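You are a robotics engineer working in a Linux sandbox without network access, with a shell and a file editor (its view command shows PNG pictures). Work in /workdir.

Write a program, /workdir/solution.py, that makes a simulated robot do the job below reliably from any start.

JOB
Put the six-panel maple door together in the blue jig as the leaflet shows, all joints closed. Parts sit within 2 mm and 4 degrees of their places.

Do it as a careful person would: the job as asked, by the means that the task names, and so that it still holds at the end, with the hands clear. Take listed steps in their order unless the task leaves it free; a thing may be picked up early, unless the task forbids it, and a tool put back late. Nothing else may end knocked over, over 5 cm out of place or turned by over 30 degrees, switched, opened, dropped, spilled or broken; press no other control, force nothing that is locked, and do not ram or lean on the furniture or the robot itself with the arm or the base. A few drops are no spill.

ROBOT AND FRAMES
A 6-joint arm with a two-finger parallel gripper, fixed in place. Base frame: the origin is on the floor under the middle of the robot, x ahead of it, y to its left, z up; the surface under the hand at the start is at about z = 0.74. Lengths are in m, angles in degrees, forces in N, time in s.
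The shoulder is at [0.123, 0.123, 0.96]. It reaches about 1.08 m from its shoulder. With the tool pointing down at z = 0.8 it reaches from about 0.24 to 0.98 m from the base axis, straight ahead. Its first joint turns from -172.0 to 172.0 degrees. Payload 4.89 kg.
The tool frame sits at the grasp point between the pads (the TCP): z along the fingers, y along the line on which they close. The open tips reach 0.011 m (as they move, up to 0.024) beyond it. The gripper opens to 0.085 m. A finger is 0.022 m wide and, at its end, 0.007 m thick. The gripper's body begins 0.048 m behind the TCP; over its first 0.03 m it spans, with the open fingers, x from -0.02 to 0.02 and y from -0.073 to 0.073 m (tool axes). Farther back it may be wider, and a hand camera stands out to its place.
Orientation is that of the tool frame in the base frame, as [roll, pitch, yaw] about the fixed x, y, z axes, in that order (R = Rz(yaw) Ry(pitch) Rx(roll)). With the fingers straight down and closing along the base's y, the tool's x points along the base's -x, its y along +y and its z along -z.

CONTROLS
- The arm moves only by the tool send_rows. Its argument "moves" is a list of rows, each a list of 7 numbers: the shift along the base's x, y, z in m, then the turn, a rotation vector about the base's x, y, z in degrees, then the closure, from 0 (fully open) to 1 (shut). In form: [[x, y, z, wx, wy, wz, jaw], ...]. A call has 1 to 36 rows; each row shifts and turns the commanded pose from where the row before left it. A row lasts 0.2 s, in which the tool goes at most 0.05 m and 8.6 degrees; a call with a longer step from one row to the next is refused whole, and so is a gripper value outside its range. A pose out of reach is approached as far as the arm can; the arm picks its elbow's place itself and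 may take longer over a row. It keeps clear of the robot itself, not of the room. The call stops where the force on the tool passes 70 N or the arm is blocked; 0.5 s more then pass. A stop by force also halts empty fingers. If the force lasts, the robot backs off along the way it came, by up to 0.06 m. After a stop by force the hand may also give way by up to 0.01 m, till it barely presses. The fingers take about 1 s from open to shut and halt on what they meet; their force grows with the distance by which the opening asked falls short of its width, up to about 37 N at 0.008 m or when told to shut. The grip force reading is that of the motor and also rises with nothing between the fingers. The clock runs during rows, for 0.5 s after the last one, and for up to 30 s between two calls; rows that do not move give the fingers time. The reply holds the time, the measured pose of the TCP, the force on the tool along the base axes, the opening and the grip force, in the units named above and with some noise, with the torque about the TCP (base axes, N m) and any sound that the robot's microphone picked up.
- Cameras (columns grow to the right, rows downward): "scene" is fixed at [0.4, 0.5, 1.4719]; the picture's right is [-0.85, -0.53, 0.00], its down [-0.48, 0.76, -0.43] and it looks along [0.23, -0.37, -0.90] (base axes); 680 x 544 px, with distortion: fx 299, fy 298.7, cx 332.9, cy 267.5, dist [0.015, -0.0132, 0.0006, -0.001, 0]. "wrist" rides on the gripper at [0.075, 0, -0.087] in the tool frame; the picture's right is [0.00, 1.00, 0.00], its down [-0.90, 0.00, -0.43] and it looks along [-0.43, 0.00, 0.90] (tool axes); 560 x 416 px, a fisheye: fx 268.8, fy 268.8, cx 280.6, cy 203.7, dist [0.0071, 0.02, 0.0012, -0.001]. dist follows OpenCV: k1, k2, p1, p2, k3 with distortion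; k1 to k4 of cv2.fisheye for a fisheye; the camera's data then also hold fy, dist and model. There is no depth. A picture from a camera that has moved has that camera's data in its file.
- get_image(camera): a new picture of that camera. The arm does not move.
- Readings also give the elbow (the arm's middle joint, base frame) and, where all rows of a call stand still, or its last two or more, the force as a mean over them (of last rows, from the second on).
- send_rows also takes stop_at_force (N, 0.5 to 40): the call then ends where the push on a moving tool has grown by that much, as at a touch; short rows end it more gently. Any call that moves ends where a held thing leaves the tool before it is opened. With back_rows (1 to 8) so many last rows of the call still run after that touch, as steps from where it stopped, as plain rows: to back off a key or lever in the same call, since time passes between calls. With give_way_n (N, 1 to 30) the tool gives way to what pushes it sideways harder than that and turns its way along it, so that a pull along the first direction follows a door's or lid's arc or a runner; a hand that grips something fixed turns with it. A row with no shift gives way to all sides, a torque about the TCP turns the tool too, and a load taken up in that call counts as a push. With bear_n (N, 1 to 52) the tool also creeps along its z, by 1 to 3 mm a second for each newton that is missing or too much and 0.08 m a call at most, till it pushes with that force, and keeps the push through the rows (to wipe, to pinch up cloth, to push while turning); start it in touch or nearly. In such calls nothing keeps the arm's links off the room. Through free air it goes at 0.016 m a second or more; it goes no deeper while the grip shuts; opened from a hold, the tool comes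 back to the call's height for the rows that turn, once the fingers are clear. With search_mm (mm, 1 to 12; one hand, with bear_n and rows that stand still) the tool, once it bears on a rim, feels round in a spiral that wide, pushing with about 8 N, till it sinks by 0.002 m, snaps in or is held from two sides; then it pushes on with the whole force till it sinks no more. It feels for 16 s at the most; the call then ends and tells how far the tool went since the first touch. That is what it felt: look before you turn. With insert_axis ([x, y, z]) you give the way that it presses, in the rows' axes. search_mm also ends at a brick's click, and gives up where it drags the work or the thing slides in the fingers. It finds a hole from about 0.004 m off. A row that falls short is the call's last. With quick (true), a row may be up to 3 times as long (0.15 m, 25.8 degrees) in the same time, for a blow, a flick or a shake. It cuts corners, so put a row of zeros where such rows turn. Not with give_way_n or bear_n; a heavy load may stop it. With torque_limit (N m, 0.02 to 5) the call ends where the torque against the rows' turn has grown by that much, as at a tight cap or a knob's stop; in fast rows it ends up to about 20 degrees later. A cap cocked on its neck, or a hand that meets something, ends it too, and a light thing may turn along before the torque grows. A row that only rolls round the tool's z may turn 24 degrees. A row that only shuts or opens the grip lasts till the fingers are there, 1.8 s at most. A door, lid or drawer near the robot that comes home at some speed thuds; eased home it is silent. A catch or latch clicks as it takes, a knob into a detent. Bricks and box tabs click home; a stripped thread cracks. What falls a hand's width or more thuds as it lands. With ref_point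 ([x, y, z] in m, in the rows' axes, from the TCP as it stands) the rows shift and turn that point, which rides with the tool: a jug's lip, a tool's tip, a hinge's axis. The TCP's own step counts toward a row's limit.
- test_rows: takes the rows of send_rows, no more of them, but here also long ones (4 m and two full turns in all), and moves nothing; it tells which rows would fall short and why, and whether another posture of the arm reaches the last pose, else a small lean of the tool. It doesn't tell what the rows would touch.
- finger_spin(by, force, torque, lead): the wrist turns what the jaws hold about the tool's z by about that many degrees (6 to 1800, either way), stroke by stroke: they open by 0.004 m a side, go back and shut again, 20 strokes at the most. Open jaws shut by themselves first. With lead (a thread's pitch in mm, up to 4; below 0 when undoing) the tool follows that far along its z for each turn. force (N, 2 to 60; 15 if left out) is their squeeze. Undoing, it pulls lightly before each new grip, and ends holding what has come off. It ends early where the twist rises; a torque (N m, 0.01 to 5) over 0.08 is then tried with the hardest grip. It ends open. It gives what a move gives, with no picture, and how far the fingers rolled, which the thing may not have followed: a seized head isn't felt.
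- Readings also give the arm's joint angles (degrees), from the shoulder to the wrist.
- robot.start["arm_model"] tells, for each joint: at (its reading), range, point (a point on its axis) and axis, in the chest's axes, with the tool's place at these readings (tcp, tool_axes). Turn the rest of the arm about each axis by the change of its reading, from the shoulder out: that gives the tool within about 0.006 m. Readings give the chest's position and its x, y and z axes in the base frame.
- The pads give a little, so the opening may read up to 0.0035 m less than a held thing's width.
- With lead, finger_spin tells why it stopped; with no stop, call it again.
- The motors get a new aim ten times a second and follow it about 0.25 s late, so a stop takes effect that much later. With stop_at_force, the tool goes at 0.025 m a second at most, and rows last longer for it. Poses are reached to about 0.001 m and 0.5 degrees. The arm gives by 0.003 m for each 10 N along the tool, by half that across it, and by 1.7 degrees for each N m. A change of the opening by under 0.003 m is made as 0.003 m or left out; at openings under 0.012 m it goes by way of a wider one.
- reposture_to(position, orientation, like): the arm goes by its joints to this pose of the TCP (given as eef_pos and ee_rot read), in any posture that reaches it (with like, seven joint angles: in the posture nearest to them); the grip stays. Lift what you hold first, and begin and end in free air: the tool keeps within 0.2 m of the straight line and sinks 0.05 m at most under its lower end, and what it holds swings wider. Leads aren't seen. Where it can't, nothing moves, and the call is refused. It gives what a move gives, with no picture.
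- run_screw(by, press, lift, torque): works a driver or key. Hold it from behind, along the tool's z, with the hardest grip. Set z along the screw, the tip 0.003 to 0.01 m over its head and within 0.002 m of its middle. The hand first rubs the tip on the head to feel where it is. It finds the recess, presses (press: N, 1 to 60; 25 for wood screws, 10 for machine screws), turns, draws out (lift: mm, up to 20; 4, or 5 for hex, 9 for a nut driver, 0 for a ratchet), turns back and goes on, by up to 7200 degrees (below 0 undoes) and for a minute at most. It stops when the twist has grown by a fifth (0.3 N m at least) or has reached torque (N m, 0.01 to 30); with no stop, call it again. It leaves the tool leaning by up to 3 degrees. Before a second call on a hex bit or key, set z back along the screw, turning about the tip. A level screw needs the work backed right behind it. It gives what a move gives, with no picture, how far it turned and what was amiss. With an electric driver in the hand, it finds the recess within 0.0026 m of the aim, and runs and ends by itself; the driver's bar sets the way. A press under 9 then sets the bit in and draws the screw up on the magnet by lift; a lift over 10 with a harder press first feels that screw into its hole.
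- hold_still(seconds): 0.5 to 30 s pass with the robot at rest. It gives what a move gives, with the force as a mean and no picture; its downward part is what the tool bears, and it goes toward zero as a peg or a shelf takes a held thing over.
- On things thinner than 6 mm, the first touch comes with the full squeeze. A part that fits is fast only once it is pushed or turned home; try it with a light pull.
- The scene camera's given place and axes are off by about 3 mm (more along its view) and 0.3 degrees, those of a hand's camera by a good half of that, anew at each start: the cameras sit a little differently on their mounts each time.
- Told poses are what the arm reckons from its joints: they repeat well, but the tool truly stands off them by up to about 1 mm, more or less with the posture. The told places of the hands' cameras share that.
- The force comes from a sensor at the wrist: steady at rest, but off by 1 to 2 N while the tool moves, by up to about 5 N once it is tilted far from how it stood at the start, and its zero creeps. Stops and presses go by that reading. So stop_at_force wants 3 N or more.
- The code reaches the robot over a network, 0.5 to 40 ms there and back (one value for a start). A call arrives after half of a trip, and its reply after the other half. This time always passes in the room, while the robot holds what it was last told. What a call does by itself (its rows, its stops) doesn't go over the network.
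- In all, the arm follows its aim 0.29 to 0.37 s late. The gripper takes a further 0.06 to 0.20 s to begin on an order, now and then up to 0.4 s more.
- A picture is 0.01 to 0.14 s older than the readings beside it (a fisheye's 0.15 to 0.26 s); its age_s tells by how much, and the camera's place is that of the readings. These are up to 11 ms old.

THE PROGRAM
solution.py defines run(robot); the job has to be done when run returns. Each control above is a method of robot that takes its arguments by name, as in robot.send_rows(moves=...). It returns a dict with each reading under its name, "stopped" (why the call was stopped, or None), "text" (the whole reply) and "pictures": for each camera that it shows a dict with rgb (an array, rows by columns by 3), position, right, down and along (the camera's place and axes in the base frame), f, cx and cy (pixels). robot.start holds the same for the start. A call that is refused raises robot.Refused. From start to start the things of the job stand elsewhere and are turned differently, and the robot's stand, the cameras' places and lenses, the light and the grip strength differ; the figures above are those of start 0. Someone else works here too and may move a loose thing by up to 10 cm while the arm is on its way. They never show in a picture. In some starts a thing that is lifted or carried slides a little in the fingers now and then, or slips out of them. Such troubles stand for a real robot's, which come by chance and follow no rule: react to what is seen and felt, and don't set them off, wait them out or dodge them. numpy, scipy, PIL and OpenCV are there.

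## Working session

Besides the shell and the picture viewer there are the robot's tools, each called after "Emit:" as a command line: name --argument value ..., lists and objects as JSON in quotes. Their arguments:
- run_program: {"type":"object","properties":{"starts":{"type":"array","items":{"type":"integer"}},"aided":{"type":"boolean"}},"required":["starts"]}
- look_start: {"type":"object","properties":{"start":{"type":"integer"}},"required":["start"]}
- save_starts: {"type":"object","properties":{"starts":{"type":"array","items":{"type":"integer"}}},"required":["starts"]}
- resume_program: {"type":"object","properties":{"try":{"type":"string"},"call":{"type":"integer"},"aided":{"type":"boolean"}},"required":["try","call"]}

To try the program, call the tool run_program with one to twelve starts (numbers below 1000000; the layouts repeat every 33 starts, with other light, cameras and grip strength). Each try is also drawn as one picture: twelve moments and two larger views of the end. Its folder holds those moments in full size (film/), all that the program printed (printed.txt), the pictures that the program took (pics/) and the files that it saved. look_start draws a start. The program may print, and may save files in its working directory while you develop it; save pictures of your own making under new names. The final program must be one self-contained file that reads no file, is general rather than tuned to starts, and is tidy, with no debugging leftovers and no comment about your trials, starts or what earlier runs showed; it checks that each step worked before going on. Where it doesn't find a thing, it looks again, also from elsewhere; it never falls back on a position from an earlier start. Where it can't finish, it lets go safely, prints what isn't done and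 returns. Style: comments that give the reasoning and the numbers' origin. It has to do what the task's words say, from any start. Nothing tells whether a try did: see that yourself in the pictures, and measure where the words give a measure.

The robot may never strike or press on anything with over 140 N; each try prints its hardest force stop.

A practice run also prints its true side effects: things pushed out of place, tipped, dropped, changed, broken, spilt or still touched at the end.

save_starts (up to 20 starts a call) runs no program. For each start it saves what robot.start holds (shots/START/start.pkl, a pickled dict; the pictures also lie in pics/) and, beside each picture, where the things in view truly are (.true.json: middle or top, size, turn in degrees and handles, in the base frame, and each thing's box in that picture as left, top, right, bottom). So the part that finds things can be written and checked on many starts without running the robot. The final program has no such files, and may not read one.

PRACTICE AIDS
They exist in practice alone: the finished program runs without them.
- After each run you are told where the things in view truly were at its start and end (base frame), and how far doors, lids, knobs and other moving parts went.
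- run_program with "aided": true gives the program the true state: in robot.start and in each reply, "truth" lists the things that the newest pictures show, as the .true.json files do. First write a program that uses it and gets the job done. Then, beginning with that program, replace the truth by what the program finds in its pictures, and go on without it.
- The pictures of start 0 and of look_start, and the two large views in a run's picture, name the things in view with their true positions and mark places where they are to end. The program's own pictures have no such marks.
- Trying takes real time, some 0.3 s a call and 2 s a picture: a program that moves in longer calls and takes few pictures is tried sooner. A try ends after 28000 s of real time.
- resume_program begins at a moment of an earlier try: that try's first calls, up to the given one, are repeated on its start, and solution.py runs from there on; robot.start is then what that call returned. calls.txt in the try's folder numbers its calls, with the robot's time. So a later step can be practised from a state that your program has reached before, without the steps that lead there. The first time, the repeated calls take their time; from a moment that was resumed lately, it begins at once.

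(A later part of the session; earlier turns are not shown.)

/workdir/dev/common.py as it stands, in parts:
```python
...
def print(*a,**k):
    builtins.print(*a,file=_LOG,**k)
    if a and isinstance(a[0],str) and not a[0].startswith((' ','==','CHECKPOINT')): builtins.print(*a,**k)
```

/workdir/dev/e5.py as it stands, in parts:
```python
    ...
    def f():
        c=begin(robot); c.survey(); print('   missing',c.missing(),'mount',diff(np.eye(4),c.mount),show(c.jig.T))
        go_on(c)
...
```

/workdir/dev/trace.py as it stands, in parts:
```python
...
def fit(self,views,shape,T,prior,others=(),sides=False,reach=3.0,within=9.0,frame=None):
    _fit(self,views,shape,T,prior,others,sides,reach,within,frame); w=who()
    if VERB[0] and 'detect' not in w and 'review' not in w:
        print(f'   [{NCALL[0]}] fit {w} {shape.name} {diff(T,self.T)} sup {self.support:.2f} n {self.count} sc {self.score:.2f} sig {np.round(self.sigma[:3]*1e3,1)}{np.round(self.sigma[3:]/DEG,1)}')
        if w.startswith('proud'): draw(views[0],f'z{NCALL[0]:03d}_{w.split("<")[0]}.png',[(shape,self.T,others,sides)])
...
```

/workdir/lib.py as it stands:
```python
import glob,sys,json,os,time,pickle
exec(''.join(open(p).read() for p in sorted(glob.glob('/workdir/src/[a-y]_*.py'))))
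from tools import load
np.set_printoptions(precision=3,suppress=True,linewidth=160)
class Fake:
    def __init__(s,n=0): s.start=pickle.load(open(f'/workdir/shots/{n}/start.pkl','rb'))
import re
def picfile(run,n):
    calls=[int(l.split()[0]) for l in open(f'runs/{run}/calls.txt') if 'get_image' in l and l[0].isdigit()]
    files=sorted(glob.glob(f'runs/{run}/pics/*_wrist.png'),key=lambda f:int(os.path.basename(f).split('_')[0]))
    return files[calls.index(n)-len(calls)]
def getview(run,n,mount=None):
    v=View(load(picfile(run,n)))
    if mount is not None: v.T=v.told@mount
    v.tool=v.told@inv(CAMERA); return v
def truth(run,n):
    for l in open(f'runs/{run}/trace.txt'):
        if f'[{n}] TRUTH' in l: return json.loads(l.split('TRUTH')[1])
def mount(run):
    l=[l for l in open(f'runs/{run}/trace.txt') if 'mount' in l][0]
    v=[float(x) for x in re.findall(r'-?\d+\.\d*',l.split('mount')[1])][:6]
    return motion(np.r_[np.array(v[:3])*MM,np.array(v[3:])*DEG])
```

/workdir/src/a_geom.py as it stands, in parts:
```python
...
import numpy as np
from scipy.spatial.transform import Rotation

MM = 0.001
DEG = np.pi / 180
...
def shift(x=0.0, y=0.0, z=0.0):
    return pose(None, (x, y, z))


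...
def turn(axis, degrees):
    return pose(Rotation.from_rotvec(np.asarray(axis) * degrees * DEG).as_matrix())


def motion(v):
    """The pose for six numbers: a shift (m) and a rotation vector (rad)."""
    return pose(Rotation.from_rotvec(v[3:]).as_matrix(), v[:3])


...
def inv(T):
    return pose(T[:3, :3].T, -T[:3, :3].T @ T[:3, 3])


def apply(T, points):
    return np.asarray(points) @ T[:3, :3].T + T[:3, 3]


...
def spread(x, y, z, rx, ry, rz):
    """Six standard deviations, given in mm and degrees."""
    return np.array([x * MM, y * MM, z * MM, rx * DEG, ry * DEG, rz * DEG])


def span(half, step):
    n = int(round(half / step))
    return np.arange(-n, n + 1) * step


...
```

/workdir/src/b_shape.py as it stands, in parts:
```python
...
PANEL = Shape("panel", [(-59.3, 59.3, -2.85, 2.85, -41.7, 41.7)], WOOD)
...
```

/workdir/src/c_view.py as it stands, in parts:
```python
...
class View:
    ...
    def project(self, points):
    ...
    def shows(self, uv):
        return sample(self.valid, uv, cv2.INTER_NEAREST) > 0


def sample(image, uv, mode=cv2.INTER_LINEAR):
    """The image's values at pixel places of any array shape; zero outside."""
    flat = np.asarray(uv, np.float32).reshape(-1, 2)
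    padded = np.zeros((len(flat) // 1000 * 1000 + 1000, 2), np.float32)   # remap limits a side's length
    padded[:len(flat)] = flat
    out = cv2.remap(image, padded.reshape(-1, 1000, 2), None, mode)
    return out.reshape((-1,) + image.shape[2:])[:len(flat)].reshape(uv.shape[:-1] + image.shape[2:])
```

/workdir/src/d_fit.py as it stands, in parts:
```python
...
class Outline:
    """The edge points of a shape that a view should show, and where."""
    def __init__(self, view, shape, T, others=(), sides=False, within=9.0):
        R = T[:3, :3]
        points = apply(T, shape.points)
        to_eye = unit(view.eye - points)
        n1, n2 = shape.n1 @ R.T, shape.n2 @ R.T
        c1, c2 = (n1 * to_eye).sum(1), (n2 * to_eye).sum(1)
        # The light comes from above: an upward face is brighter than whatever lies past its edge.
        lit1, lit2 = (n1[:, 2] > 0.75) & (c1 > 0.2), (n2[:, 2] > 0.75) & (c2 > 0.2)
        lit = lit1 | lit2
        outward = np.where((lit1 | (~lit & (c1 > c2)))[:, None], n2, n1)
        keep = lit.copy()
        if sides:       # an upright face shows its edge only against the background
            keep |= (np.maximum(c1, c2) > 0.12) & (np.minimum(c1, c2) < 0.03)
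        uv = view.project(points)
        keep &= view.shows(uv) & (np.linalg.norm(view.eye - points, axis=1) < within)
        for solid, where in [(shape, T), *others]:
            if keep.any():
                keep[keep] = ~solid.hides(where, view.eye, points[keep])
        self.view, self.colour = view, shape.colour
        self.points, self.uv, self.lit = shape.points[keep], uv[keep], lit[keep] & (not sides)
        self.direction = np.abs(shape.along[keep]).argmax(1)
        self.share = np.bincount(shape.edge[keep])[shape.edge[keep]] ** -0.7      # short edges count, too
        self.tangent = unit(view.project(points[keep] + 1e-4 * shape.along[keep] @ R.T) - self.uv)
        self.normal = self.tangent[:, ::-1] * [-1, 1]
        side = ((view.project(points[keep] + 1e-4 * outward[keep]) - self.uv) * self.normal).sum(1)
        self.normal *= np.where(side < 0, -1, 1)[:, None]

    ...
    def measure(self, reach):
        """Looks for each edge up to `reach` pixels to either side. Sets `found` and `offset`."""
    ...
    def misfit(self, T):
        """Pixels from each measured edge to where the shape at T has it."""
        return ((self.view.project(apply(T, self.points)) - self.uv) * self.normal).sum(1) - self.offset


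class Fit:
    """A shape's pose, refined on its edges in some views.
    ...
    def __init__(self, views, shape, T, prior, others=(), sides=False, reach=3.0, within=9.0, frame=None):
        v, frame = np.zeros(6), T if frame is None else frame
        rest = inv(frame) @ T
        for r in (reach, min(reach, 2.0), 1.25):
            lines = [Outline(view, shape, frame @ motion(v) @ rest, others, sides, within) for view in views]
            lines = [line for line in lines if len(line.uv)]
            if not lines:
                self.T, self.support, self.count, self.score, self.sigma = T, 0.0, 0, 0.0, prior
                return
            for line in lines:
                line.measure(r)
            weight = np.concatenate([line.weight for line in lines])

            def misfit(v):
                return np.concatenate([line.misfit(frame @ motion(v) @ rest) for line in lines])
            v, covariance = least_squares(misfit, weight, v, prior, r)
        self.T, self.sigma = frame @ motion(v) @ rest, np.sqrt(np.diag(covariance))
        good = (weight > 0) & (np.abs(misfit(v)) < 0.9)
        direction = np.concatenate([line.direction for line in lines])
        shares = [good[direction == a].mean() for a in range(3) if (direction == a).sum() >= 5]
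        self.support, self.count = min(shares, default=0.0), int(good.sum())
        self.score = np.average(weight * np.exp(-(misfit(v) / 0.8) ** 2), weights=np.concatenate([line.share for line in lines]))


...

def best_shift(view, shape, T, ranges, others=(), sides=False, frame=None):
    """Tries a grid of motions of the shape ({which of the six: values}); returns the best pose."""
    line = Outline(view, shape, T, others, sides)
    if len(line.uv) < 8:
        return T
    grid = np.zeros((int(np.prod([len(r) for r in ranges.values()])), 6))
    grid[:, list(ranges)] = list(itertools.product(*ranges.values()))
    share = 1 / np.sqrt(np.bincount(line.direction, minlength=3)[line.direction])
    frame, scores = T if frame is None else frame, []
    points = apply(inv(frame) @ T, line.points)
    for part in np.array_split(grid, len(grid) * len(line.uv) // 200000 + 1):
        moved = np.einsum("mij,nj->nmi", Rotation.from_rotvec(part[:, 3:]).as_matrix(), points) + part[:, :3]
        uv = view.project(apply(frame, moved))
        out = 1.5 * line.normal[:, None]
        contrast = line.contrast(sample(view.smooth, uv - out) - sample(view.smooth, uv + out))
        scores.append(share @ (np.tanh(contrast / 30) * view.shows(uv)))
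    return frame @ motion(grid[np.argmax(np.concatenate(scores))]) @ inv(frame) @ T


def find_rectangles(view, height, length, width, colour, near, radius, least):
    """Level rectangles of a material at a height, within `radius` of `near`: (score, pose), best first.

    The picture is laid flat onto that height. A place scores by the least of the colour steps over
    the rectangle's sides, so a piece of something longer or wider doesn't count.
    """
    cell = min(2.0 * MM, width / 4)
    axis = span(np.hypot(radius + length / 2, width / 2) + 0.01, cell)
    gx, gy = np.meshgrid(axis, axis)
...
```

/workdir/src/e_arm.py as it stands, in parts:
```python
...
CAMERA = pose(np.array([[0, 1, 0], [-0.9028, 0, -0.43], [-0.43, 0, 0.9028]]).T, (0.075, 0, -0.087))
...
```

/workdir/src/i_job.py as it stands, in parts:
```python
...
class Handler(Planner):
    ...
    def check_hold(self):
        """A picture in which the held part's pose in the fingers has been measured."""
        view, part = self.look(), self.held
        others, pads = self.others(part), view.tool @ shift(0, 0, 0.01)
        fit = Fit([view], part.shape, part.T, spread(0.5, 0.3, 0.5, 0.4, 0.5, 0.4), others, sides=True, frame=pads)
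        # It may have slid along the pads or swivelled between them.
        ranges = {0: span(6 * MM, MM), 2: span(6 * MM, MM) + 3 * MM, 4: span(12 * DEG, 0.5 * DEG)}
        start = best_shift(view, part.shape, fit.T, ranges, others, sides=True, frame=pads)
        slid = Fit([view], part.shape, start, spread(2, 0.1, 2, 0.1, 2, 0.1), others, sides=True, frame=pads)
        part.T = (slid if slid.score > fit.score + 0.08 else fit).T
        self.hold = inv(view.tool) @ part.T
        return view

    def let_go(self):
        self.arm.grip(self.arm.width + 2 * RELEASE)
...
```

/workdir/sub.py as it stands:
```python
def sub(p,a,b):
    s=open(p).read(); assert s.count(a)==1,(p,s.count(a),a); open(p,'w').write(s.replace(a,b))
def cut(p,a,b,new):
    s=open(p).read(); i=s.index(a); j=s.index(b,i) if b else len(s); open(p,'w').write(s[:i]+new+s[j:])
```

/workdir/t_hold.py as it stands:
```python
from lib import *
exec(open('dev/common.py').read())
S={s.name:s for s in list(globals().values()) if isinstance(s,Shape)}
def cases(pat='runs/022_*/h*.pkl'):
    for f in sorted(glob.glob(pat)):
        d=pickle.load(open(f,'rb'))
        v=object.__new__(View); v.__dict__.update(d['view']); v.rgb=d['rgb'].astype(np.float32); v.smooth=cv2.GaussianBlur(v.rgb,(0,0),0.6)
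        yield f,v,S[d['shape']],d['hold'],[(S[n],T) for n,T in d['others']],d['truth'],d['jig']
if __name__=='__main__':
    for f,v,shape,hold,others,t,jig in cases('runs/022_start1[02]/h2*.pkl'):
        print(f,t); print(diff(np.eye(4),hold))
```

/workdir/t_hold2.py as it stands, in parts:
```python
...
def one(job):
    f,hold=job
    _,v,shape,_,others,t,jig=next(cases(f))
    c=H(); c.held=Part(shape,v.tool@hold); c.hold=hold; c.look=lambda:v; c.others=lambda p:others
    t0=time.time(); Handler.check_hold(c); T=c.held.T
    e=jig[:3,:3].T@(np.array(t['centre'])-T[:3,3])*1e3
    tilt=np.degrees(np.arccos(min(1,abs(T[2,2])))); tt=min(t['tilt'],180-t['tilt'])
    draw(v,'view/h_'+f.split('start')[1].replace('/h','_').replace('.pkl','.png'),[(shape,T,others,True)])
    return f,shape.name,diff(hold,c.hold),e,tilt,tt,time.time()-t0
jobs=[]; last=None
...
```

View /workdir/view/a.png

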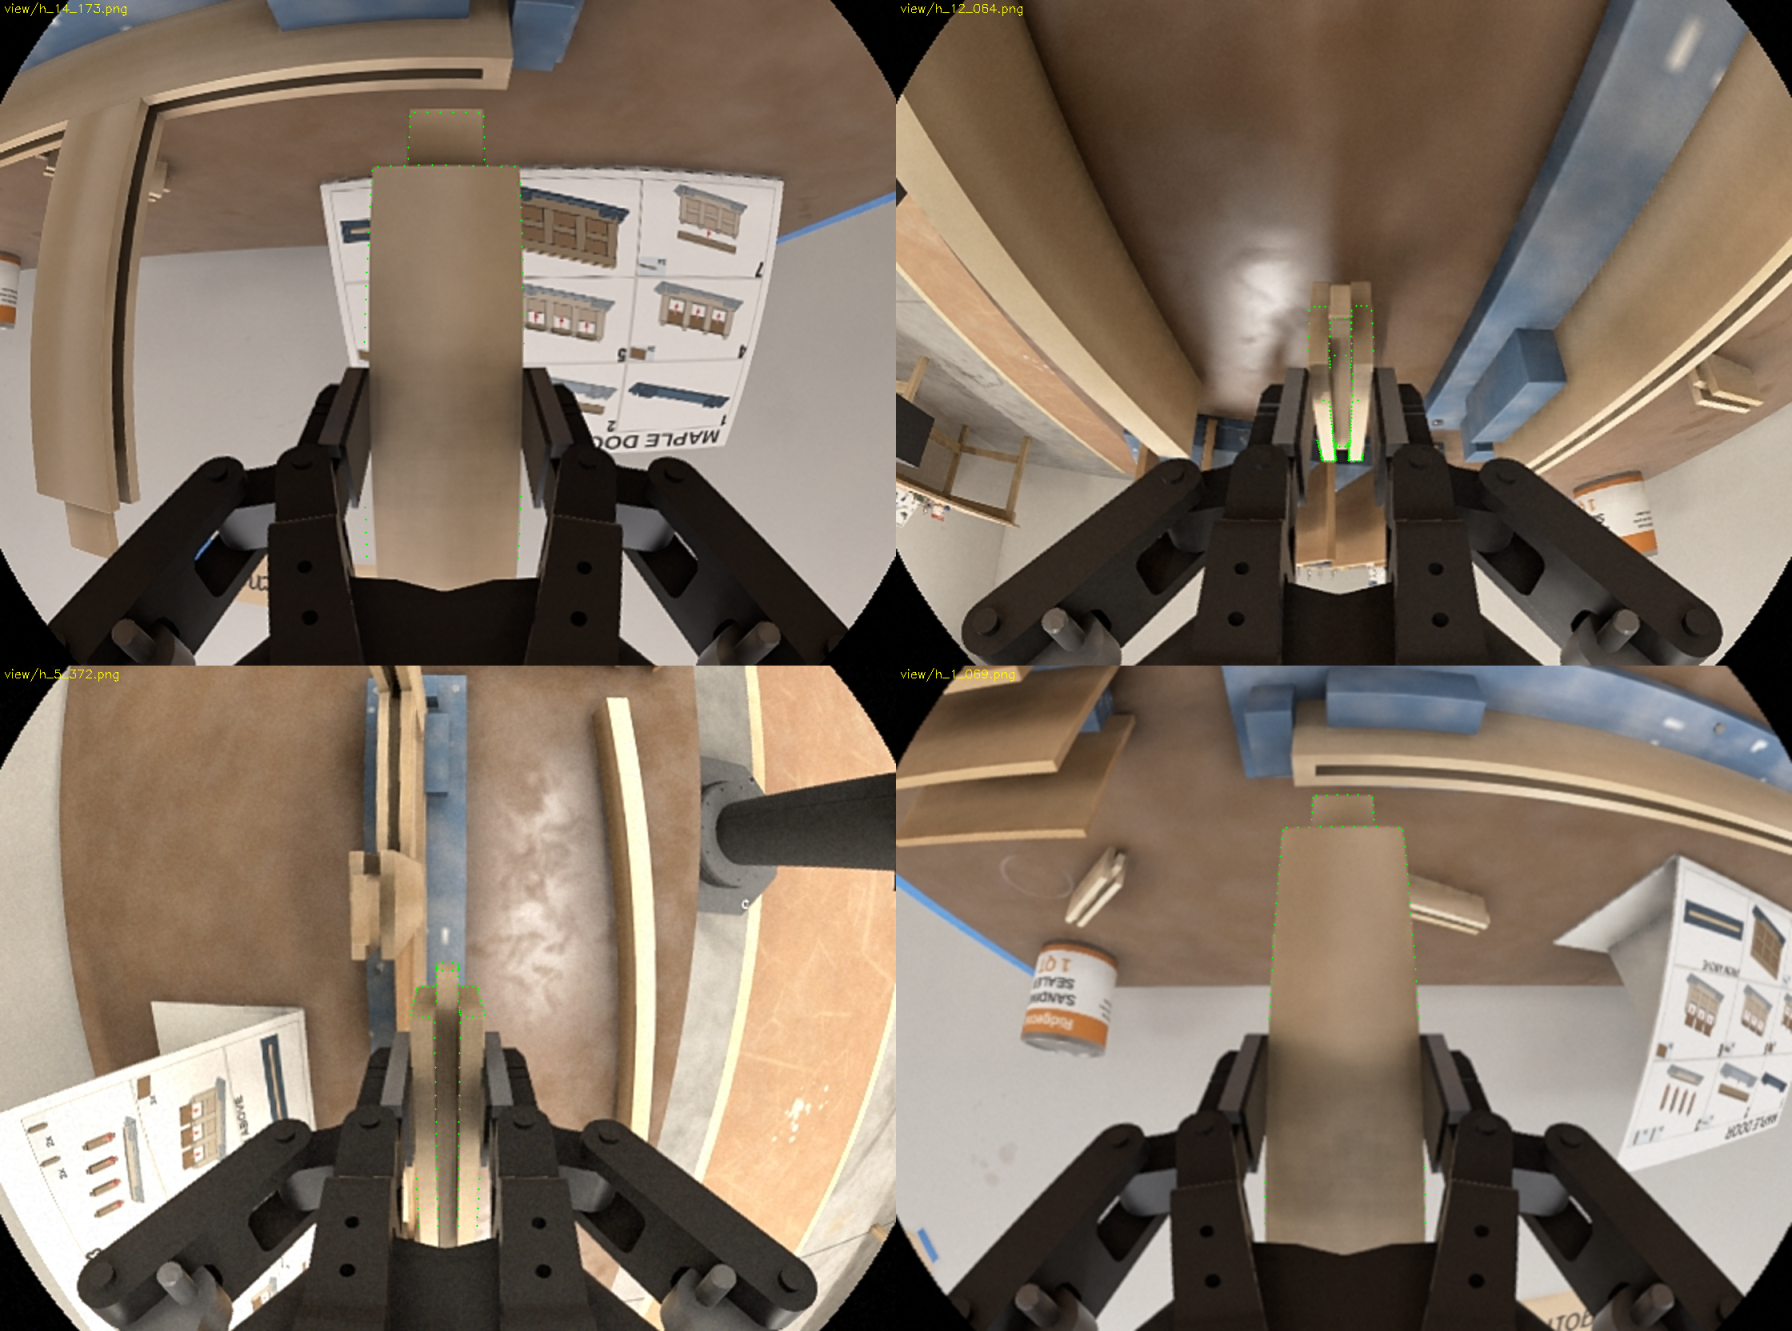

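```bash
cd /workdir; cp -r src src_022; python3 - <<'EOF'
from sub import *
p='src/d_fit.py'
sub(p,"keep |= (np.maximum(c1, c2) > 0.12) & (np.minimum(c1, c2) < 0.03)","keep |= (np.maximum(c1, c2) > 0.02) & (np.minimum(c1, c2) < 0.02)")
sub(p,"self.T, self.support, self.count, self.score, self.sigma = T, 0.0, 0, 0.0, prior","self.T, self.support, self.count, self.score, self.evidence, self.sigma = T, 0.0, 0, 0.0, 0.0, prior")
sub(p,"""        self.score = np.average(weight * np.exp(-(misfit(v) / 0.8) ** 2), weights=np.concatenate([line.share for line in lines]))
""","""        share = np.concatenate([line.share for line in lines])
        self.score = np.average(weight * np.exp(-(misfit(v) / 0.8) ** 2), weights=share)
        self.evidence = (self.score - 0.35) * share.sum()
""")
cut(p,"def best_shift(","def find_rectangles",'''def best_shifts(view, shape, T, ranges, count, others=(), sides=False, frame=None):
    """Tries a grid of motions of the shape ({which of the six: values}); returns the best few poses."""
    line = Outline(view, shape, T, others, sides)
    if len(line.uv) < 8:
        return [T]
    grid = np.zeros((int(np.prod([len(r) for r in ranges.values()])), 6))
    grid[:, list(ranges)] = list(itertools.product(*ranges.values()))
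    frame, scores = T if frame is None else frame, []
    points = apply(inv(frame) @ T, line.points)
    for part in np.array_split(grid, len(grid) * len(line.uv) // 200000 + 1):
        moved = np.einsum("mij,nj->nmi", Rotation.from_rotvec(part[:, 3:]).as_matrix(), points) + part[:, :3]
        uv = view.project(apply(frame, moved))
        out = 1.5 * line.normal[:, None]
        contrast = line.contrast(sample(view.smooth, uv - out) - sample(view.smooth, uv + out))
        scores.append(line.share @ (np.tanh(contrast / 30) * view.shows(uv)))
    scores = np.concatenate(scores).reshape([len(r) for r in ranges.values()])
    peaks = np.flatnonzero(scores == maximum_filter(scores, 3))
    return [frame @ motion(grid[i]) @ inv(frame) @ T for i in peaks[np.argsort(-scores.flat[peaks])[:count]]]


def best_shift(view, shape, T, ranges, others=(), sides=False, frame=None):
    return best_shifts(view, shape, T, ranges, 1, others, sides, frame)[0]


''')
sub('src/a_geom.py',"from scipy.spatial","from scipy.ndimage import maximum_filter\nfrom scipy.spatial")
p='src/i_job.py'
cut(p,"        # It may have slid along the pads or swivelled","        self.hold = inv(view.tool) @ part.T",'''        # It may have slid along the pads or swivelled between them.
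        ranges = {0: span(10 * MM, MM), 2: span(12 * MM, 1.5 * MM) + 9 * MM, 4: span(3 * DEG, 0.5 * DEG)}
        starts = [start for angle in (-12, -6, 0, 6, 12) for start in best_shifts(
            view, part.shape, pads @ turn(Y, angle) @ inv(pads) @ fit.T, ranges, 4, others, sides=True, frame=pads)]
        slid = max((Fit([view], part.shape, start, spread(3, 0.2, 3, 0.2, 3, 0.2), others, sides=True, frame=pads)
                    for start in [fit.T, *starts]), key=lambda f: f.evidence)
        self.dbg = fit, slid
        part.T = (slid if slid.evidence > fit.evidence + 1 else fit).T
''')
EOF
sed -i 's/return f,shape.name,diff(hold,c.hold),e/return f,shape.name,diff(hold,c.hold)+f" ev {c.dbg[0].evidence:.1f} {c.dbg[1].evidence:.1f} sc {c.dbg[0].score:.2f} {c.dbg[1].score:.2f}",e/' t_hold2.py; time python3 t_hold2.py
```

```text
022_start1/h069.pkl end rail [-0.58  2.61  0.75][-0.07 -0.08 -0.15] ev 5.1 6.4 sc 0.78 0.88 err [ 0.1  2.3 -0.2] tilt 1.3 vs 0
022_start1/h127.pkl middle rail [ 0.59 -3.05  0.89][-0.1   0.08  0.02] ev 5.0 6.8 sc 0.77 0.92 err [-0.   1.1 -1.6] tilt 1.2 vs 0
022_start1/h187.pkl panel [ 0.83 -0.06 -8.09][0.48 1.41 0.06] ev 4.1 6.1 sc 0.71 0.88 err [-1.4  1.   6.7] tilt 1.9 vs 0
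022_start1/h222.pkl panel [-0.71  0.2  -1.23][-0.63  0.67  0.14] ev 5.0 6.0 sc 0.78 0.87 err [ 0.1 -0.6  0.5] tilt 1.5 vs 0
022_start10/h197.pkl panel [-0.04 -0.13 -4.02][-0.12 -0.09  0.26] ev 3.8 5.9 sc 0.69 0.87 err [0.9 0.1 3.5] tilt 1.3 vs 0
022_start10/h210.pkl panel [-1.61 -0.14 -3.23][-0.15  1.78  0.23] ev 3.1 5.9 sc 0.63 0.87 err [2.5 1.2 2. ] tilt 2.9 vs 5
022_start10/h222.pkl panel [-1.57 -0.05 -3.13][-0.2   1.73  0.19] ev 3.5 5.8 sc 0.67 0.86 err [2.9 0.2 2.1] tilt 2.9 vs 5
022_start10/h235.pkl panel [-1.94 -0.15 -5.7 ][-0.24  1.4   0.29] ev 4.2 6.1 sc 0.72 0.89 err [3.4 1.  4.8] tilt 3.4 vs 5
022_start10/h291.pkl panel [ 0.37 -0.05 -6.6 ][0.01 3.16 0.04] ev 3.5 7.1 sc 0.66 0.97 err [-0.7  0.5  3.7] tilt 3.3 vs 2
022_start10/h322.pkl panel [-0.06  0.21 -3.95][0.27 0.44 0.14] ev 3.5 5.4 sc 0.66 0.82 err [-0.2  0.   3.2] tilt 1.3 vs 0
022_start10/h546.pkl panel [-0.45  0.02 -7.45][-0.26 -0.55  0.06] ev 4.1 5.5 sc 0.69 0.77 err [0.8 0.8 6.4] tilt 1.4 vs 0
022_start10/h558.pkl panel [-0.1   0.04 -5.72][-0.11 -0.85  0.12] ev 3.8 5.5 sc 0.67 0.77 err [0.8 0.5 4.2] tilt 4.9 vs 4
022_start10/h572.pkl panel [-0.04 -0.   -5.82][-0.14 -1.19  0.12] ev 4.0 5.5 sc 0.69 0.77 err [0.3 0.4 5.1] tilt 5.2 vs 5
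022_start10/h585.pkl panel [ 0.36  0.08 -4.98][-0.08 -1.9   0.08] ev 3.8 5.7 sc 0.67 0.79 err [1.1 0.2 4.1] tilt 5.9 vs 5
022_start10/h611.pkl panel [ 0.4   0.13 -7.89][-0.08 -3.35  0.01] ev 2.5 5.5 sc 0.56 0.77 err [0.6 0.1 6.9] tilt 7.3 vs 7
022_start11/h419.pkl panel [-0.17 -0.21 -6.85][ 0.11 -0.22  0.17] ev 3.0 5.6 sc 0.58 0.85 err [0.7 0.1 6.8] tilt 1.3 vs 0
022_start12/h097.pkl end rail [0.13 5.74 0.83][-4.17 -0.36 -0.04] ev -2.0 2.1 sc 0.18 0.52 err [-0.4  0.2  1.3] tilt 4.3 vs 3
022_start12/h229.pkl panel [ 0.63 -0.04 -2.4 ][-0.09 -2.46  0.31] ev 3.2 5.6 sc 0.63 0.84 err [ 2.3 -0.4 -2.8] tilt 2.6 vs 6
022_start12/h329.pkl muntin [-0.46  0.16 -2.15][-0.06  0.38 -0.07] ev 12.6 13.8 sc 0.78 0.82 err [ 0.3 -0.3  2.4] tilt 1.4 vs 0
022_start12/h370.pkl muntin [-0.09 -0.02 -2.83][-0.37 -0.47 -0.02] ev 3.8 10.5 sc 0.46 0.64 err [-1.1 -0.4  1.2] tilt 1.3 vs 0
022_start15/h330.pkl muntin [-0.75  0.03 -1.34][-0.03  0.1   0.01] ev 13.8 14.8 sc 0.82 0.86 err [ 0.1 -1.   1.1] tilt 1.3 vs 0
022_start15/h392.pkl muntin [ 0.46  0.19 -1.15][ 0.19  0.93 -0.16] ev 7.3 8.5 sc 0.62 0.65 err [-1.  -0.9  1.4] tilt 1.6 vs 0
022_start15/h435.pkl muntin [-0.53 -0.13 -1.36][ 0.08  0.65 -0.02] ev 9.9 11.0 sc 0.61 0.64 err [-0.8 -1.   1.5] tilt 1.5 vs 0
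022_start16/h084.pkl end rail [0.25 1.52 3.03][ 0.05 -0.09 -0.08] ev 2.4 3.9 sc 0.55 0.68 err [-0.7  0.5  0.4] tilt 1.2 vs 0
022_start16/h146.pkl middle rail [-0.17 -2.27  5.71][-0.45  0.1   0.02] ev 1.0 4.8 sc 0.44 0.75 err [-1.   0.9 -0. ] tilt 1.3 vs 0
022_start16/h486.pkl panel [-1.13 -0.22 -5.41][-0.03  0.79  0.06] ev 3.6 5.7 sc 0.63 0.86 err [ 0.6 -0.2  1.9] tilt 1.4 vs 0
022_start16/h522.pkl panel [-1.14 -0.28 -4.89][-0.15  0.53  0.11] ev 3.2 6.3 sc 0.60 0.90 err [ 0.4 -0.1  1.8] tilt 1.4 vs 0
022_start5/h180.pkl end rail [-0.04 -6.54  1.47][-11.15   0.04   0.02] ev -1.3 0.9 sc 0.25 0.42 err [ -0.5 -10.8 -13.1] tilt 34.1 vs 0
022_start5/h244.pkl panel [-0.17  0.02 -5.05][ 0.33  0.41 -0.2 ] ev 2.9 4.5 sc 0.60 0.74 err [-1.8  0.6  6.2] tilt 1.2 vs 0
022_start5/h372.pkl muntin [ 0.12  0.23 -2.5 ][-0.16  0.74  0.21] ev 7.9 9.1 sc 0.65 0.70 err [-0.2 -0.3  1.1] tilt 1.5 vs 3
022_start5/h539.pkl panel [-2.07  0.02 -5.3 ][0.01 2.53 0.21] ev 2.3 3.3 sc 0.76 0.93 err [0.8 0.3 6.4] tilt 2.9 vs 0
stile 14 mean [-0.38 -0.07 -0.05  0.72] sd [0.62 0.5  0.63 0.26]
rail 39 mean [-0.27  0.18 -0.14  1.56] sd [0.49 1.88 2.2  5.29]
panel 57 mean [ 0.18 -0.01  1.62  0.6 ] sd [0.97 0.61 2.2  0.97]
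muntin 31 mean [-0.19 -0.14  0.46  0.75] sd [0.54 0.49 0.84 0.52]
real	0m41.461s
user	1m15.961s
sys	0m4.946s
```

```bash
cd /workdir; cat > t_hold3.py <<'EOF'
from t_hold import *
last=None
for f,v,shape,hold,others,t,jig in cases():
    n=int(f[-7:-4]); run=f.split('/')[1]
    hold=last[3] if last and last[0]==run and last[2]==shape and n-last[1]<20 else hold
    last=(run,n,shape,hold)
    if shape is not PANEL or not t: continue
    T=v.tool@hold; e=jig[:3,:3].T@(np.array(t['centre'])-T[:3,3])*1e3
    pads=v.tool@shift(0,0,0.01)
    fit=Fit([v],shape,T,spread(0.5,0.5,0.1,0.5,0.3,0.5),others,sides=True,frame=pads)
    o=Outline(v,shape,fit.T,others,True); o.measure(1.5)
    P=apply(inv(v.tool)@fit.T,o.points); d=np.linalg.norm(P-CAMERA[:3,3],axis=1)
    s=''
    for a in (0,2):
        m=(o.direction==a)&o.found
        if m.sum()>4:
            s+=f' dir{a} n{m.sum():2d} {sum(np.median((o.offset*d/0.2688)[m&(o.points[:,1]*k>0)]) for k in (-1,1)):5.2f}'
    m=o.direction==1
    print(f[9:],np.round(e,1),s,'| across',[(int(x*1e3),round(float(w),1),round(float(off),1)) for x,w,off in list(zip(P[m,0],o.weight[m],o.offset[m]))[::2]])
EOF
python3 t_hold3.py 2>/dev/null
```

```text
start1/h187.pkl [-0.5  0.9 -1.4]  dir0 n14  0.13 dir2 n40  0.03 | across [(18, 0.0, -2.0), (32, 1.0, -0.2)]
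start1/h222.pkl [-0.6 -0.4 -0.8]  dir0 n24  0.10 dir2 n40 -0.23 | across [(30, 1.0, -0.2), (31, 0.0, -0.0)]
start1/h257.pkl [ 0.8 -0.6 -3.9]  dir0 n24  0.29 dir2 n40 -0.12 | across [(32, 0.0, -2.0), (31, 0.8, 0.0)]
start10/h197.pkl [ 0.9 -0.  -0.5]  dir0 n16  0.19 dir2 n40 -0.07 | across [(17, 1.0, 1.3), (32, 0.0, -1.3)]
start10/h210.pkl [ 1.1  1.1 -1.3]  dir0 n16 -0.03 dir2 n40 -0.18 | across [(17, 0.0, -2.0), (32, 0.0, -1.8)]
start10/h222.pkl [ 1.6  0.2 -1.2]  dir0 n16  0.27 dir2 n40 -0.33 | across [(17, 0.0, -2.0), (32, 0.0, -1.4)]
start10/h235.pkl [ 1.9  0.9 -1. ]  dir0 n16  0.09 dir2 n40 -0.23 | across [(16, 0.0, -1.6), (31, 0.0, -0.9)]
start10/h291.pkl [-0.3  0.4 -2.9]  dir0 n20 -0.55 dir2 n40  0.03 | across [(31, 0.3, 1.8), (31, 0.5, -0.5)]
start10/h322.pkl [-0.3  0.2 -0.8]  dir0 n18 -0.13 dir2 n40 -0.12 | across [(17, 0.0, -1.0), (32, 0.0, -0.5)]
start10/h508.pkl [-0.1  0.6 -1. ]  dir0 n28  0.08 dir2 n40 -0.13 | across [(59, 1.0, -0.0), (59, 1.0, -0.0)]
start10/h546.pkl [ 0.4  0.8 -1.1]  dir0 n30 -0.01 dir2 n40 -0.11 | across [(58, 1.0, 1.4), (58, 0.0, -1.2)]
start10/h558.pkl [ 1.1  0.6 -1.5]  dir0 n30 -0.02 dir2 n40 -0.16 | across [(58, 1.0, 1.4), (59, 1.0, -0.0)]
start10/h572.pkl [ 0.6  0.4 -0.7]  dir0 n30 -0.01 dir2 n40  0.04 | across [(58, 0.0, -1.0), (59, 1.0, -0.0)]
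start10/h585.pkl [ 1.8  0.3 -0.8]  dir0 n30 -0.00 dir2 n40 -0.03 | across [(58, 0.0, -1.7), (58, 1.0, -0.2)]
start10/h599.pkl [ 1.6  0.8 -0.1]  dir0 n28 -0.04 dir2 n40  0.16 | across [(58, 0.0, -0.6), (59, 0.0, -0.5)]
start10/h611.pkl [ 1.5  0.3 -0.9]  dir0 n26 -0.04 dir2 n40  0.07 | across [(59, 0.3, -0.9), (59, 0.0, 1.1)]
start11/h189.pkl [ 1.3 -0.2 -0.2]  dir0 n15 -0.33 dir2 n40 -0.33 | across [(31, 1.0, 0.1), (30, 0.7, -1.1)]
start11/h225.pkl [ 0.6 -0.   0.4]  dir0 n15 -0.24 dir2 n40 -0.28 | across [(30, 0.9, 0.0), (31, 0.9, 0.0)]
start11/h260.pkl [ 0.8 -0.1  0.4]  dir0 n15 -0.29 dir2 n40 -0.44 | across [(30, 1.0, 0.0), (30, 0.9, -0.5)]
start11/h419.pkl [ 0.5 -0.1 -0. ]  dir0 n25 -0.45 dir2 n40 -0.07 | across [(58, 1.0, 1.0), (-59, 0.5, -1.6), (59, 0.0, -2.0)]
start11/h486.pkl [0.2 0.4 0.4]  dir0 n24  0.24 dir2 n40 -0.08 | across [(59, 1.0, 0.7), (-59, 1.0, -1.2), (59, 1.0, -0.0)]
start11/h523.pkl [ 1.  -0.1  1. ]  dir0 n24  0.24 dir2 n40 -0.19 | across [(59, 1.0, 0.2), (-59, 0.9, 1.2), (59, 1.0, 0.1)]
start12/h229.pkl [ 3.  -0.5 -5.2]  dir0 n23 -0.18 dir2 n40  0.13 | across [(18, 0.0, -2.0), (32, 0.3, -0.5)]
start12/h261.pkl [-0.6 -0.7  0.1]  dir0 n23  0.25 dir2 n40 -0.34 | across [(30, 1.0, -0.1), (31, 1.0, 0.3)]
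start12/h297.pkl [ 1.4 -0.1 -2.8]  dir0 n22 -0.18 dir2 n40  0.09 | across [(31, 0.3, -0.4), (31, 0.8, -0.8)]
start12/h464.pkl [-1.2  0.2 -0.1]  dir0 n32 -0.10 dir2 n40 -0.29 | across [(58, 1.0, 0.5), (-59, 0.7, -0.6), (58, 1.0, 0.2)]
start12/h501.pkl [-1.2 -0.7  1.1]  dir0 n32 -0.20 dir2 n40 -0.09 | across [(58, 1.0, 0.1), (-59, 1.0, -0.5), (58, 1.0, 0.0)]
start12/h538.pkl [-0.5 -0.4 -0.1]  dir0 n32 -0.30 dir2 n40 -0.11 | across [(59, 1.0, 0.1), (-59, 1.0, -0.2), (58, 1.0, 0.0)]
start14/h218.pkl [ 1.1 -0.2  0.2]  dir0 n22 -0.01 dir2 n40 -0.25 | across [(18, 1.0, 0.5), (33, 1.0, 0.4)]
start14/h252.pkl [0.5 0.3 0.6]  dir0 n22  0.35 dir2 n38 -0.17 | across [(17, 1.0, 1.2), (32, 1.0, 0.0)]
start14/h288.pkl [-1.7 -0.5 -3.1]  dir0 n17 -0.79 dir2 n40  0.04 | across [(30, 0.0, -1.8), (30, 0.0, 1.0)]
start14/h466.pkl [ 0.9 -0.6  1.1]  dir0 n30 -0.22 dir2 n40 -0.15 | across [(59, 1.0, 0.0), (-59, 1.0, -0.1), (59, 1.0, 0.0)]
start14/h503.pkl [ 0.5 -0.4 -0.1]  dir0 n31  0.06 dir2 n40 -0.07 | across [(59, 1.0, 0.3), (-59, 1.0, -0.5), (59, 1.0, -0.1)]
start14/h540.pkl [ 0.1 -0.5  1. ]  dir0 n29 -0.16 dir2 n40 -0.21 | across [(59, 1.0, 0.3), (-59, 1.0, -0.9), (58, 1.0, 0.0)]
start15/h204.pkl [ 0.2 -0.9  0.6]  dir0 n27  0.05 dir2 n40 -0.18 | across [(31, 1.0, -0.0), (31, 1.0, 0.2)]
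start15/h240.pkl [-0.5 -1.  -0.3]  dir0 n24 -0.22 dir2 n40 -0.14 | across [(18, 1.0, 0.6), (32, 0.8, -0.0)]
start15/h276.pkl [ 0.  -1.1 -0.3]  dir0 n26  0.57 dir2 n39 -0.31 | across [(31, 1.0, -0.2), (31, 1.0, 0.2)]
start15/h481.pkl [-0.1 -0.5 -0.1]  dir0 n29  0.17 dir2 n40 -0.16 | across [(58, 1.0, 0.7), (-59, 0.6, -1.4), (58, 1.0, 0.0)]
start15/h519.pkl [ 0.4 -1.1  0.3]  dir0 n29  0.14 dir2 n40 -0.18 | across [(59, 1.0, 0.6), (-58, 1.0, -1.5), (59, 1.0, 0.0)]
start15/h556.pkl [ 0.3 -0.5  0.4]  dir0 n32  0.05 dir2 n40 -0.14 | across [(58, 1.0, 0.6), (-60, 1.0, -1.4), (58, 1.0, 0.0)]
start16/h208.pkl [ 0.1  0.7 -2.1]  dir0 n21 -0.16 dir2 n40 -0.00 | across [(31, 0.0, -0.8), (31, 0.0, 0.4)]
start16/h240.pkl [-1.4 -0.4  0.1]  dir0 n21  0.01 dir2 n40 -0.33 | across [(30, 1.0, -0.1), (30, 0.7, 0.3)]
start16/h275.pkl [-0.4  0.5 -0.1]  dir0 n22 -0.28 dir2 n40 -0.22 | across [(30, 0.9, 0.1), (31, 0.7, -1.2)]
start16/h486.pkl [-0.5 -0.4 -3.5]  dir0 n22 -0.34 dir2 n40 -0.21 | across [(59, 0.0, -2.0), (-59, 0.0, 0.1), (59, 0.0, -1.5)]
start16/h522.pkl [-0.8 -0.4 -3.1]  dir0 n23 -0.38 dir2 n40 -0.17 | across [(58, 1.0, 1.3), (-59, 0.4, -0.5), (59, 0.0, -1.9)]
start5/h209.pkl [-1.6  0.3  1.1]  dir0 n20  0.01 dir2 n40  0.01 | across [(30, 1.0, -0.1), (30, 0.9, -0.2)]
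start5/h244.pkl [-1.9  0.6  1.2]  dir0 n20  0.23 dir2 n35 -0.05 | across [(17, 1.0, 1.6), (32, 0.0, -0.6)]
start5/h280.pkl [-0.8 -0.4  0.8]  dir0 n14 -0.27 dir2 n40 -0.08 | across [(4, 1.0, 0.1), (25, 1.0, -0.1)]
start5/h465.pkl [-1.4 -0.1  0.3]  dir0 n30 -0.06 dir2 n40 -0.11 | across [(59, 1.0, 0.1), (-59, 1.0, -0.5), (59, 0.9, -0.0)]
start5/h502.pkl [-0.7  0.5 -9. ]  dir0 n30 -0.75 dir2 n40 -0.10 | across [(58, 0.0, -1.7), (-60, 0.0, -0.3), (58, 0.0, 0.8)]
start5/h539.pkl [-1.2  0.3  1.1]  dir0 n28 -0.34 | across [(61, 1.0, -0.1)]
start7/h195.pkl [-0.9 -0.   0.4]  dir0 n17  0.01 dir2 n40 -0.06 | across [(30, 1.0, -0.1), (30, 1.0, 0.2)]
start7/h232.pkl [-0.7  0.  -0.2]  dir0 n17 -0.29 dir2 n40 -0.27 | across [(18, 1.0, 0.3), (33, 1.0, 0.1)]
start7/h269.pkl [-0.3  0.6  0.1]  dir0 n18  0.04 dir2 n40 -0.25 | across [(31, 1.0, -0.0), (31, 1.0, 0.2)]
start7/h450.pkl [-0.5  0.1  0.7]  dir0 n24 -0.27 dir2 n40 -0.12 | across [(59, 1.0, -0.0), (-59, 0.6, -0.3), (59, 1.0, 0.4)]
start7/h487.pkl [-0.5 -0.2 -0. ]  dir0 n24 -0.37 dir2 n40 -0.15 | across [(59, 1.0, -0.2), (-59, 1.0, -0.5), (59, 1.0, -0.1)]
start7/h523.pkl [-0.   0.7  1. ]  dir0 n23 -0.34 dir2 n40 -0.37 | across [(59, 1.0, -0.0), (-58, 1.0, -0.2), (59, 1.0, 0.0)]
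```

```bash
cd /workdir; grep -h -B2 "TEXT" runs/022_start{4,14,16,7,5,15}/trace.txt | grep -v TRUTH | cut -c1-600; tail -5 runs/022_start16/calls.txt | cut -c1-200; ls runs/022_start16/film; cat start0/pics/000_scene.json
```

```text
   [38] pick<put_in<keep_at<go_on err [ 0.4 -0.1 -0.4] F [-0.4  0.3  0.3] Tq [ 0.01 -0.03  0.01] w 18.7  
   [39] carry<pick<put_in<keep_at<go_o err [ 0.5  0.1 -0.3] part [  9.4 150.5  82.7] F [-0.4  0.4 -3. ] Tq [ 0.01 -0.07 -0.02] w 18.7  
   [41] TEXT clock: 82.7 | eef_pos: [0.6904, 0.1507, 0.8394] | ee_rot: [-180.0, -0.2, 90.2] | ft_force: [-0.2, -0.6, -0.1] | mean force: [-0.08, -0.47, -0.28] | torque: [0.08, -0.01, 0.02] | gripper_width: 0.0 | finger_force: 22.6 | joint angles: [1.4, 31.8, 0.0, 95.9, 127.7, 89.8, 91.3] | elbow: [0.2839, 0.0131, 1.321] | joints allow a turn about the tool's z of: [80.0, -260.0] | chest position: [0.0001, 0.0001, 0.9601] | chest axes: [[1.0, 0.0, 0.0], [0.0, 1.0, 0.0], [0.0, 0.0, 1.0]] | stopped in row 3: the held thing left the tool; the commanded pose is now the measured one
--
   [574] pick<put_in<keep_at<go_on err [ 0.2  0.1 -0.3] F [-0.3  0.2  0.9] Tq [ 0.01 -0.08  0.05] w 18.9  
   [575] carry<pick<put_in<keep_at<go_o err [0.1 0.1 0.1] part [ 22.1 204.7  82.7] F [ 0.6 -0.5 -1.9] Tq [ 0.14  0.14 -0.03] w 18.9  
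   [576] TEXT clock: 1028.3 | eef_pos: [0.6661, 0.1516, 0.9769] | ee_rot: [179.7, 0.2, 85.7] | ft_force: [0.9, 0.2, -0.2] | torque: [-0.05, 0.13, 0.0] | gripper_width: 0.0 | finger_force: 18.7 | joint angles: [1.8, 19.8, 0.0, 91.4, 111.4, 90.3, 96.1] | elbow: [0.2031, 0.0109, 1.3599] | joints allow a turn about the tool's z of: [80.0, -270.0] | chest position: [0.0002, 0.0, 0.96] | chest axes: [[1.0, 0.0, 0.0], [0.0, 1.0, 0.0], [0.0, 0.0, 1.0]] | heard: thud | stopped in row 7: the held thing left the tool; the commanded pose is now the measured one
--
   [555] pick<put_in<keep_at<go_on err [ 1.1  0.2 -0.2] F [0.9 0.1 0.5] Tq [0.07 0.17 0.01] w 5.5  
   [556] carry<pick<put_in<keep_at<go_o err [ 1.1  0.2 -0.5] part [-366.5  234.8  109.6] F [ 0.6  0.2 -0. ] Tq [0.09 0.06 0.02] w 5.5  
   [557] TEXT clock: 959.0 | eef_pos: [0.7641, 0.299, 1.0884] | ee_rot: [179.7, -0.2, 90.2] | ft_force: [-0.1, 0.2, 0.1] | torque: [-0.06, -0.03, 0.0] | gripper_width: 0.0 | finger_force: 32.8 | joint angles: [12.9, 37.9, 0.0, 47.1, 85.4, 89.9, 102.6] | elbow: [0.3131, 0.0651, 1.296] | joints allow a turn about the tool's z of: [70.0, -270.0] | chest position: [0.0001, 0.0, 0.9599] | chest axes: [[1.0, 0.0, 0.0], [0.0, 1.0, 0.0], [0.0, 0.0, 1.0]] | heard: thud | stopped in row 27: the held thing left the tool; the commanded pose is now the measured one
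661 1173.1 s send_rows
662 1174.3 s send_rows
663 1174.4 s get_image
664 1177.0 s send_rows
665 1177.1 s get_image
00_0s.png
01_39s.png
02_85s.png
03_142s.png
04_205s.png
05_288s.png
06_402s.png
07_557s.png
08_723s.png
09_889s.png
10_1041s.png
11_1177s.png
{"position": [0.4, 0.5, 1.4719], "right": [-0.8457, -0.5337, 0.0], "down": [-0.4813, 0.7626, -0.4322], "along": [0.2307, -0.3655, -0.9018], "f": 299.0, "cx": 332.9, "cy": 267.5, "fy": 298.7, "dist": [0.015, -0.0132, 0.0006, -0.001, 0], "model": "radial", "age_s": 0.046}
```

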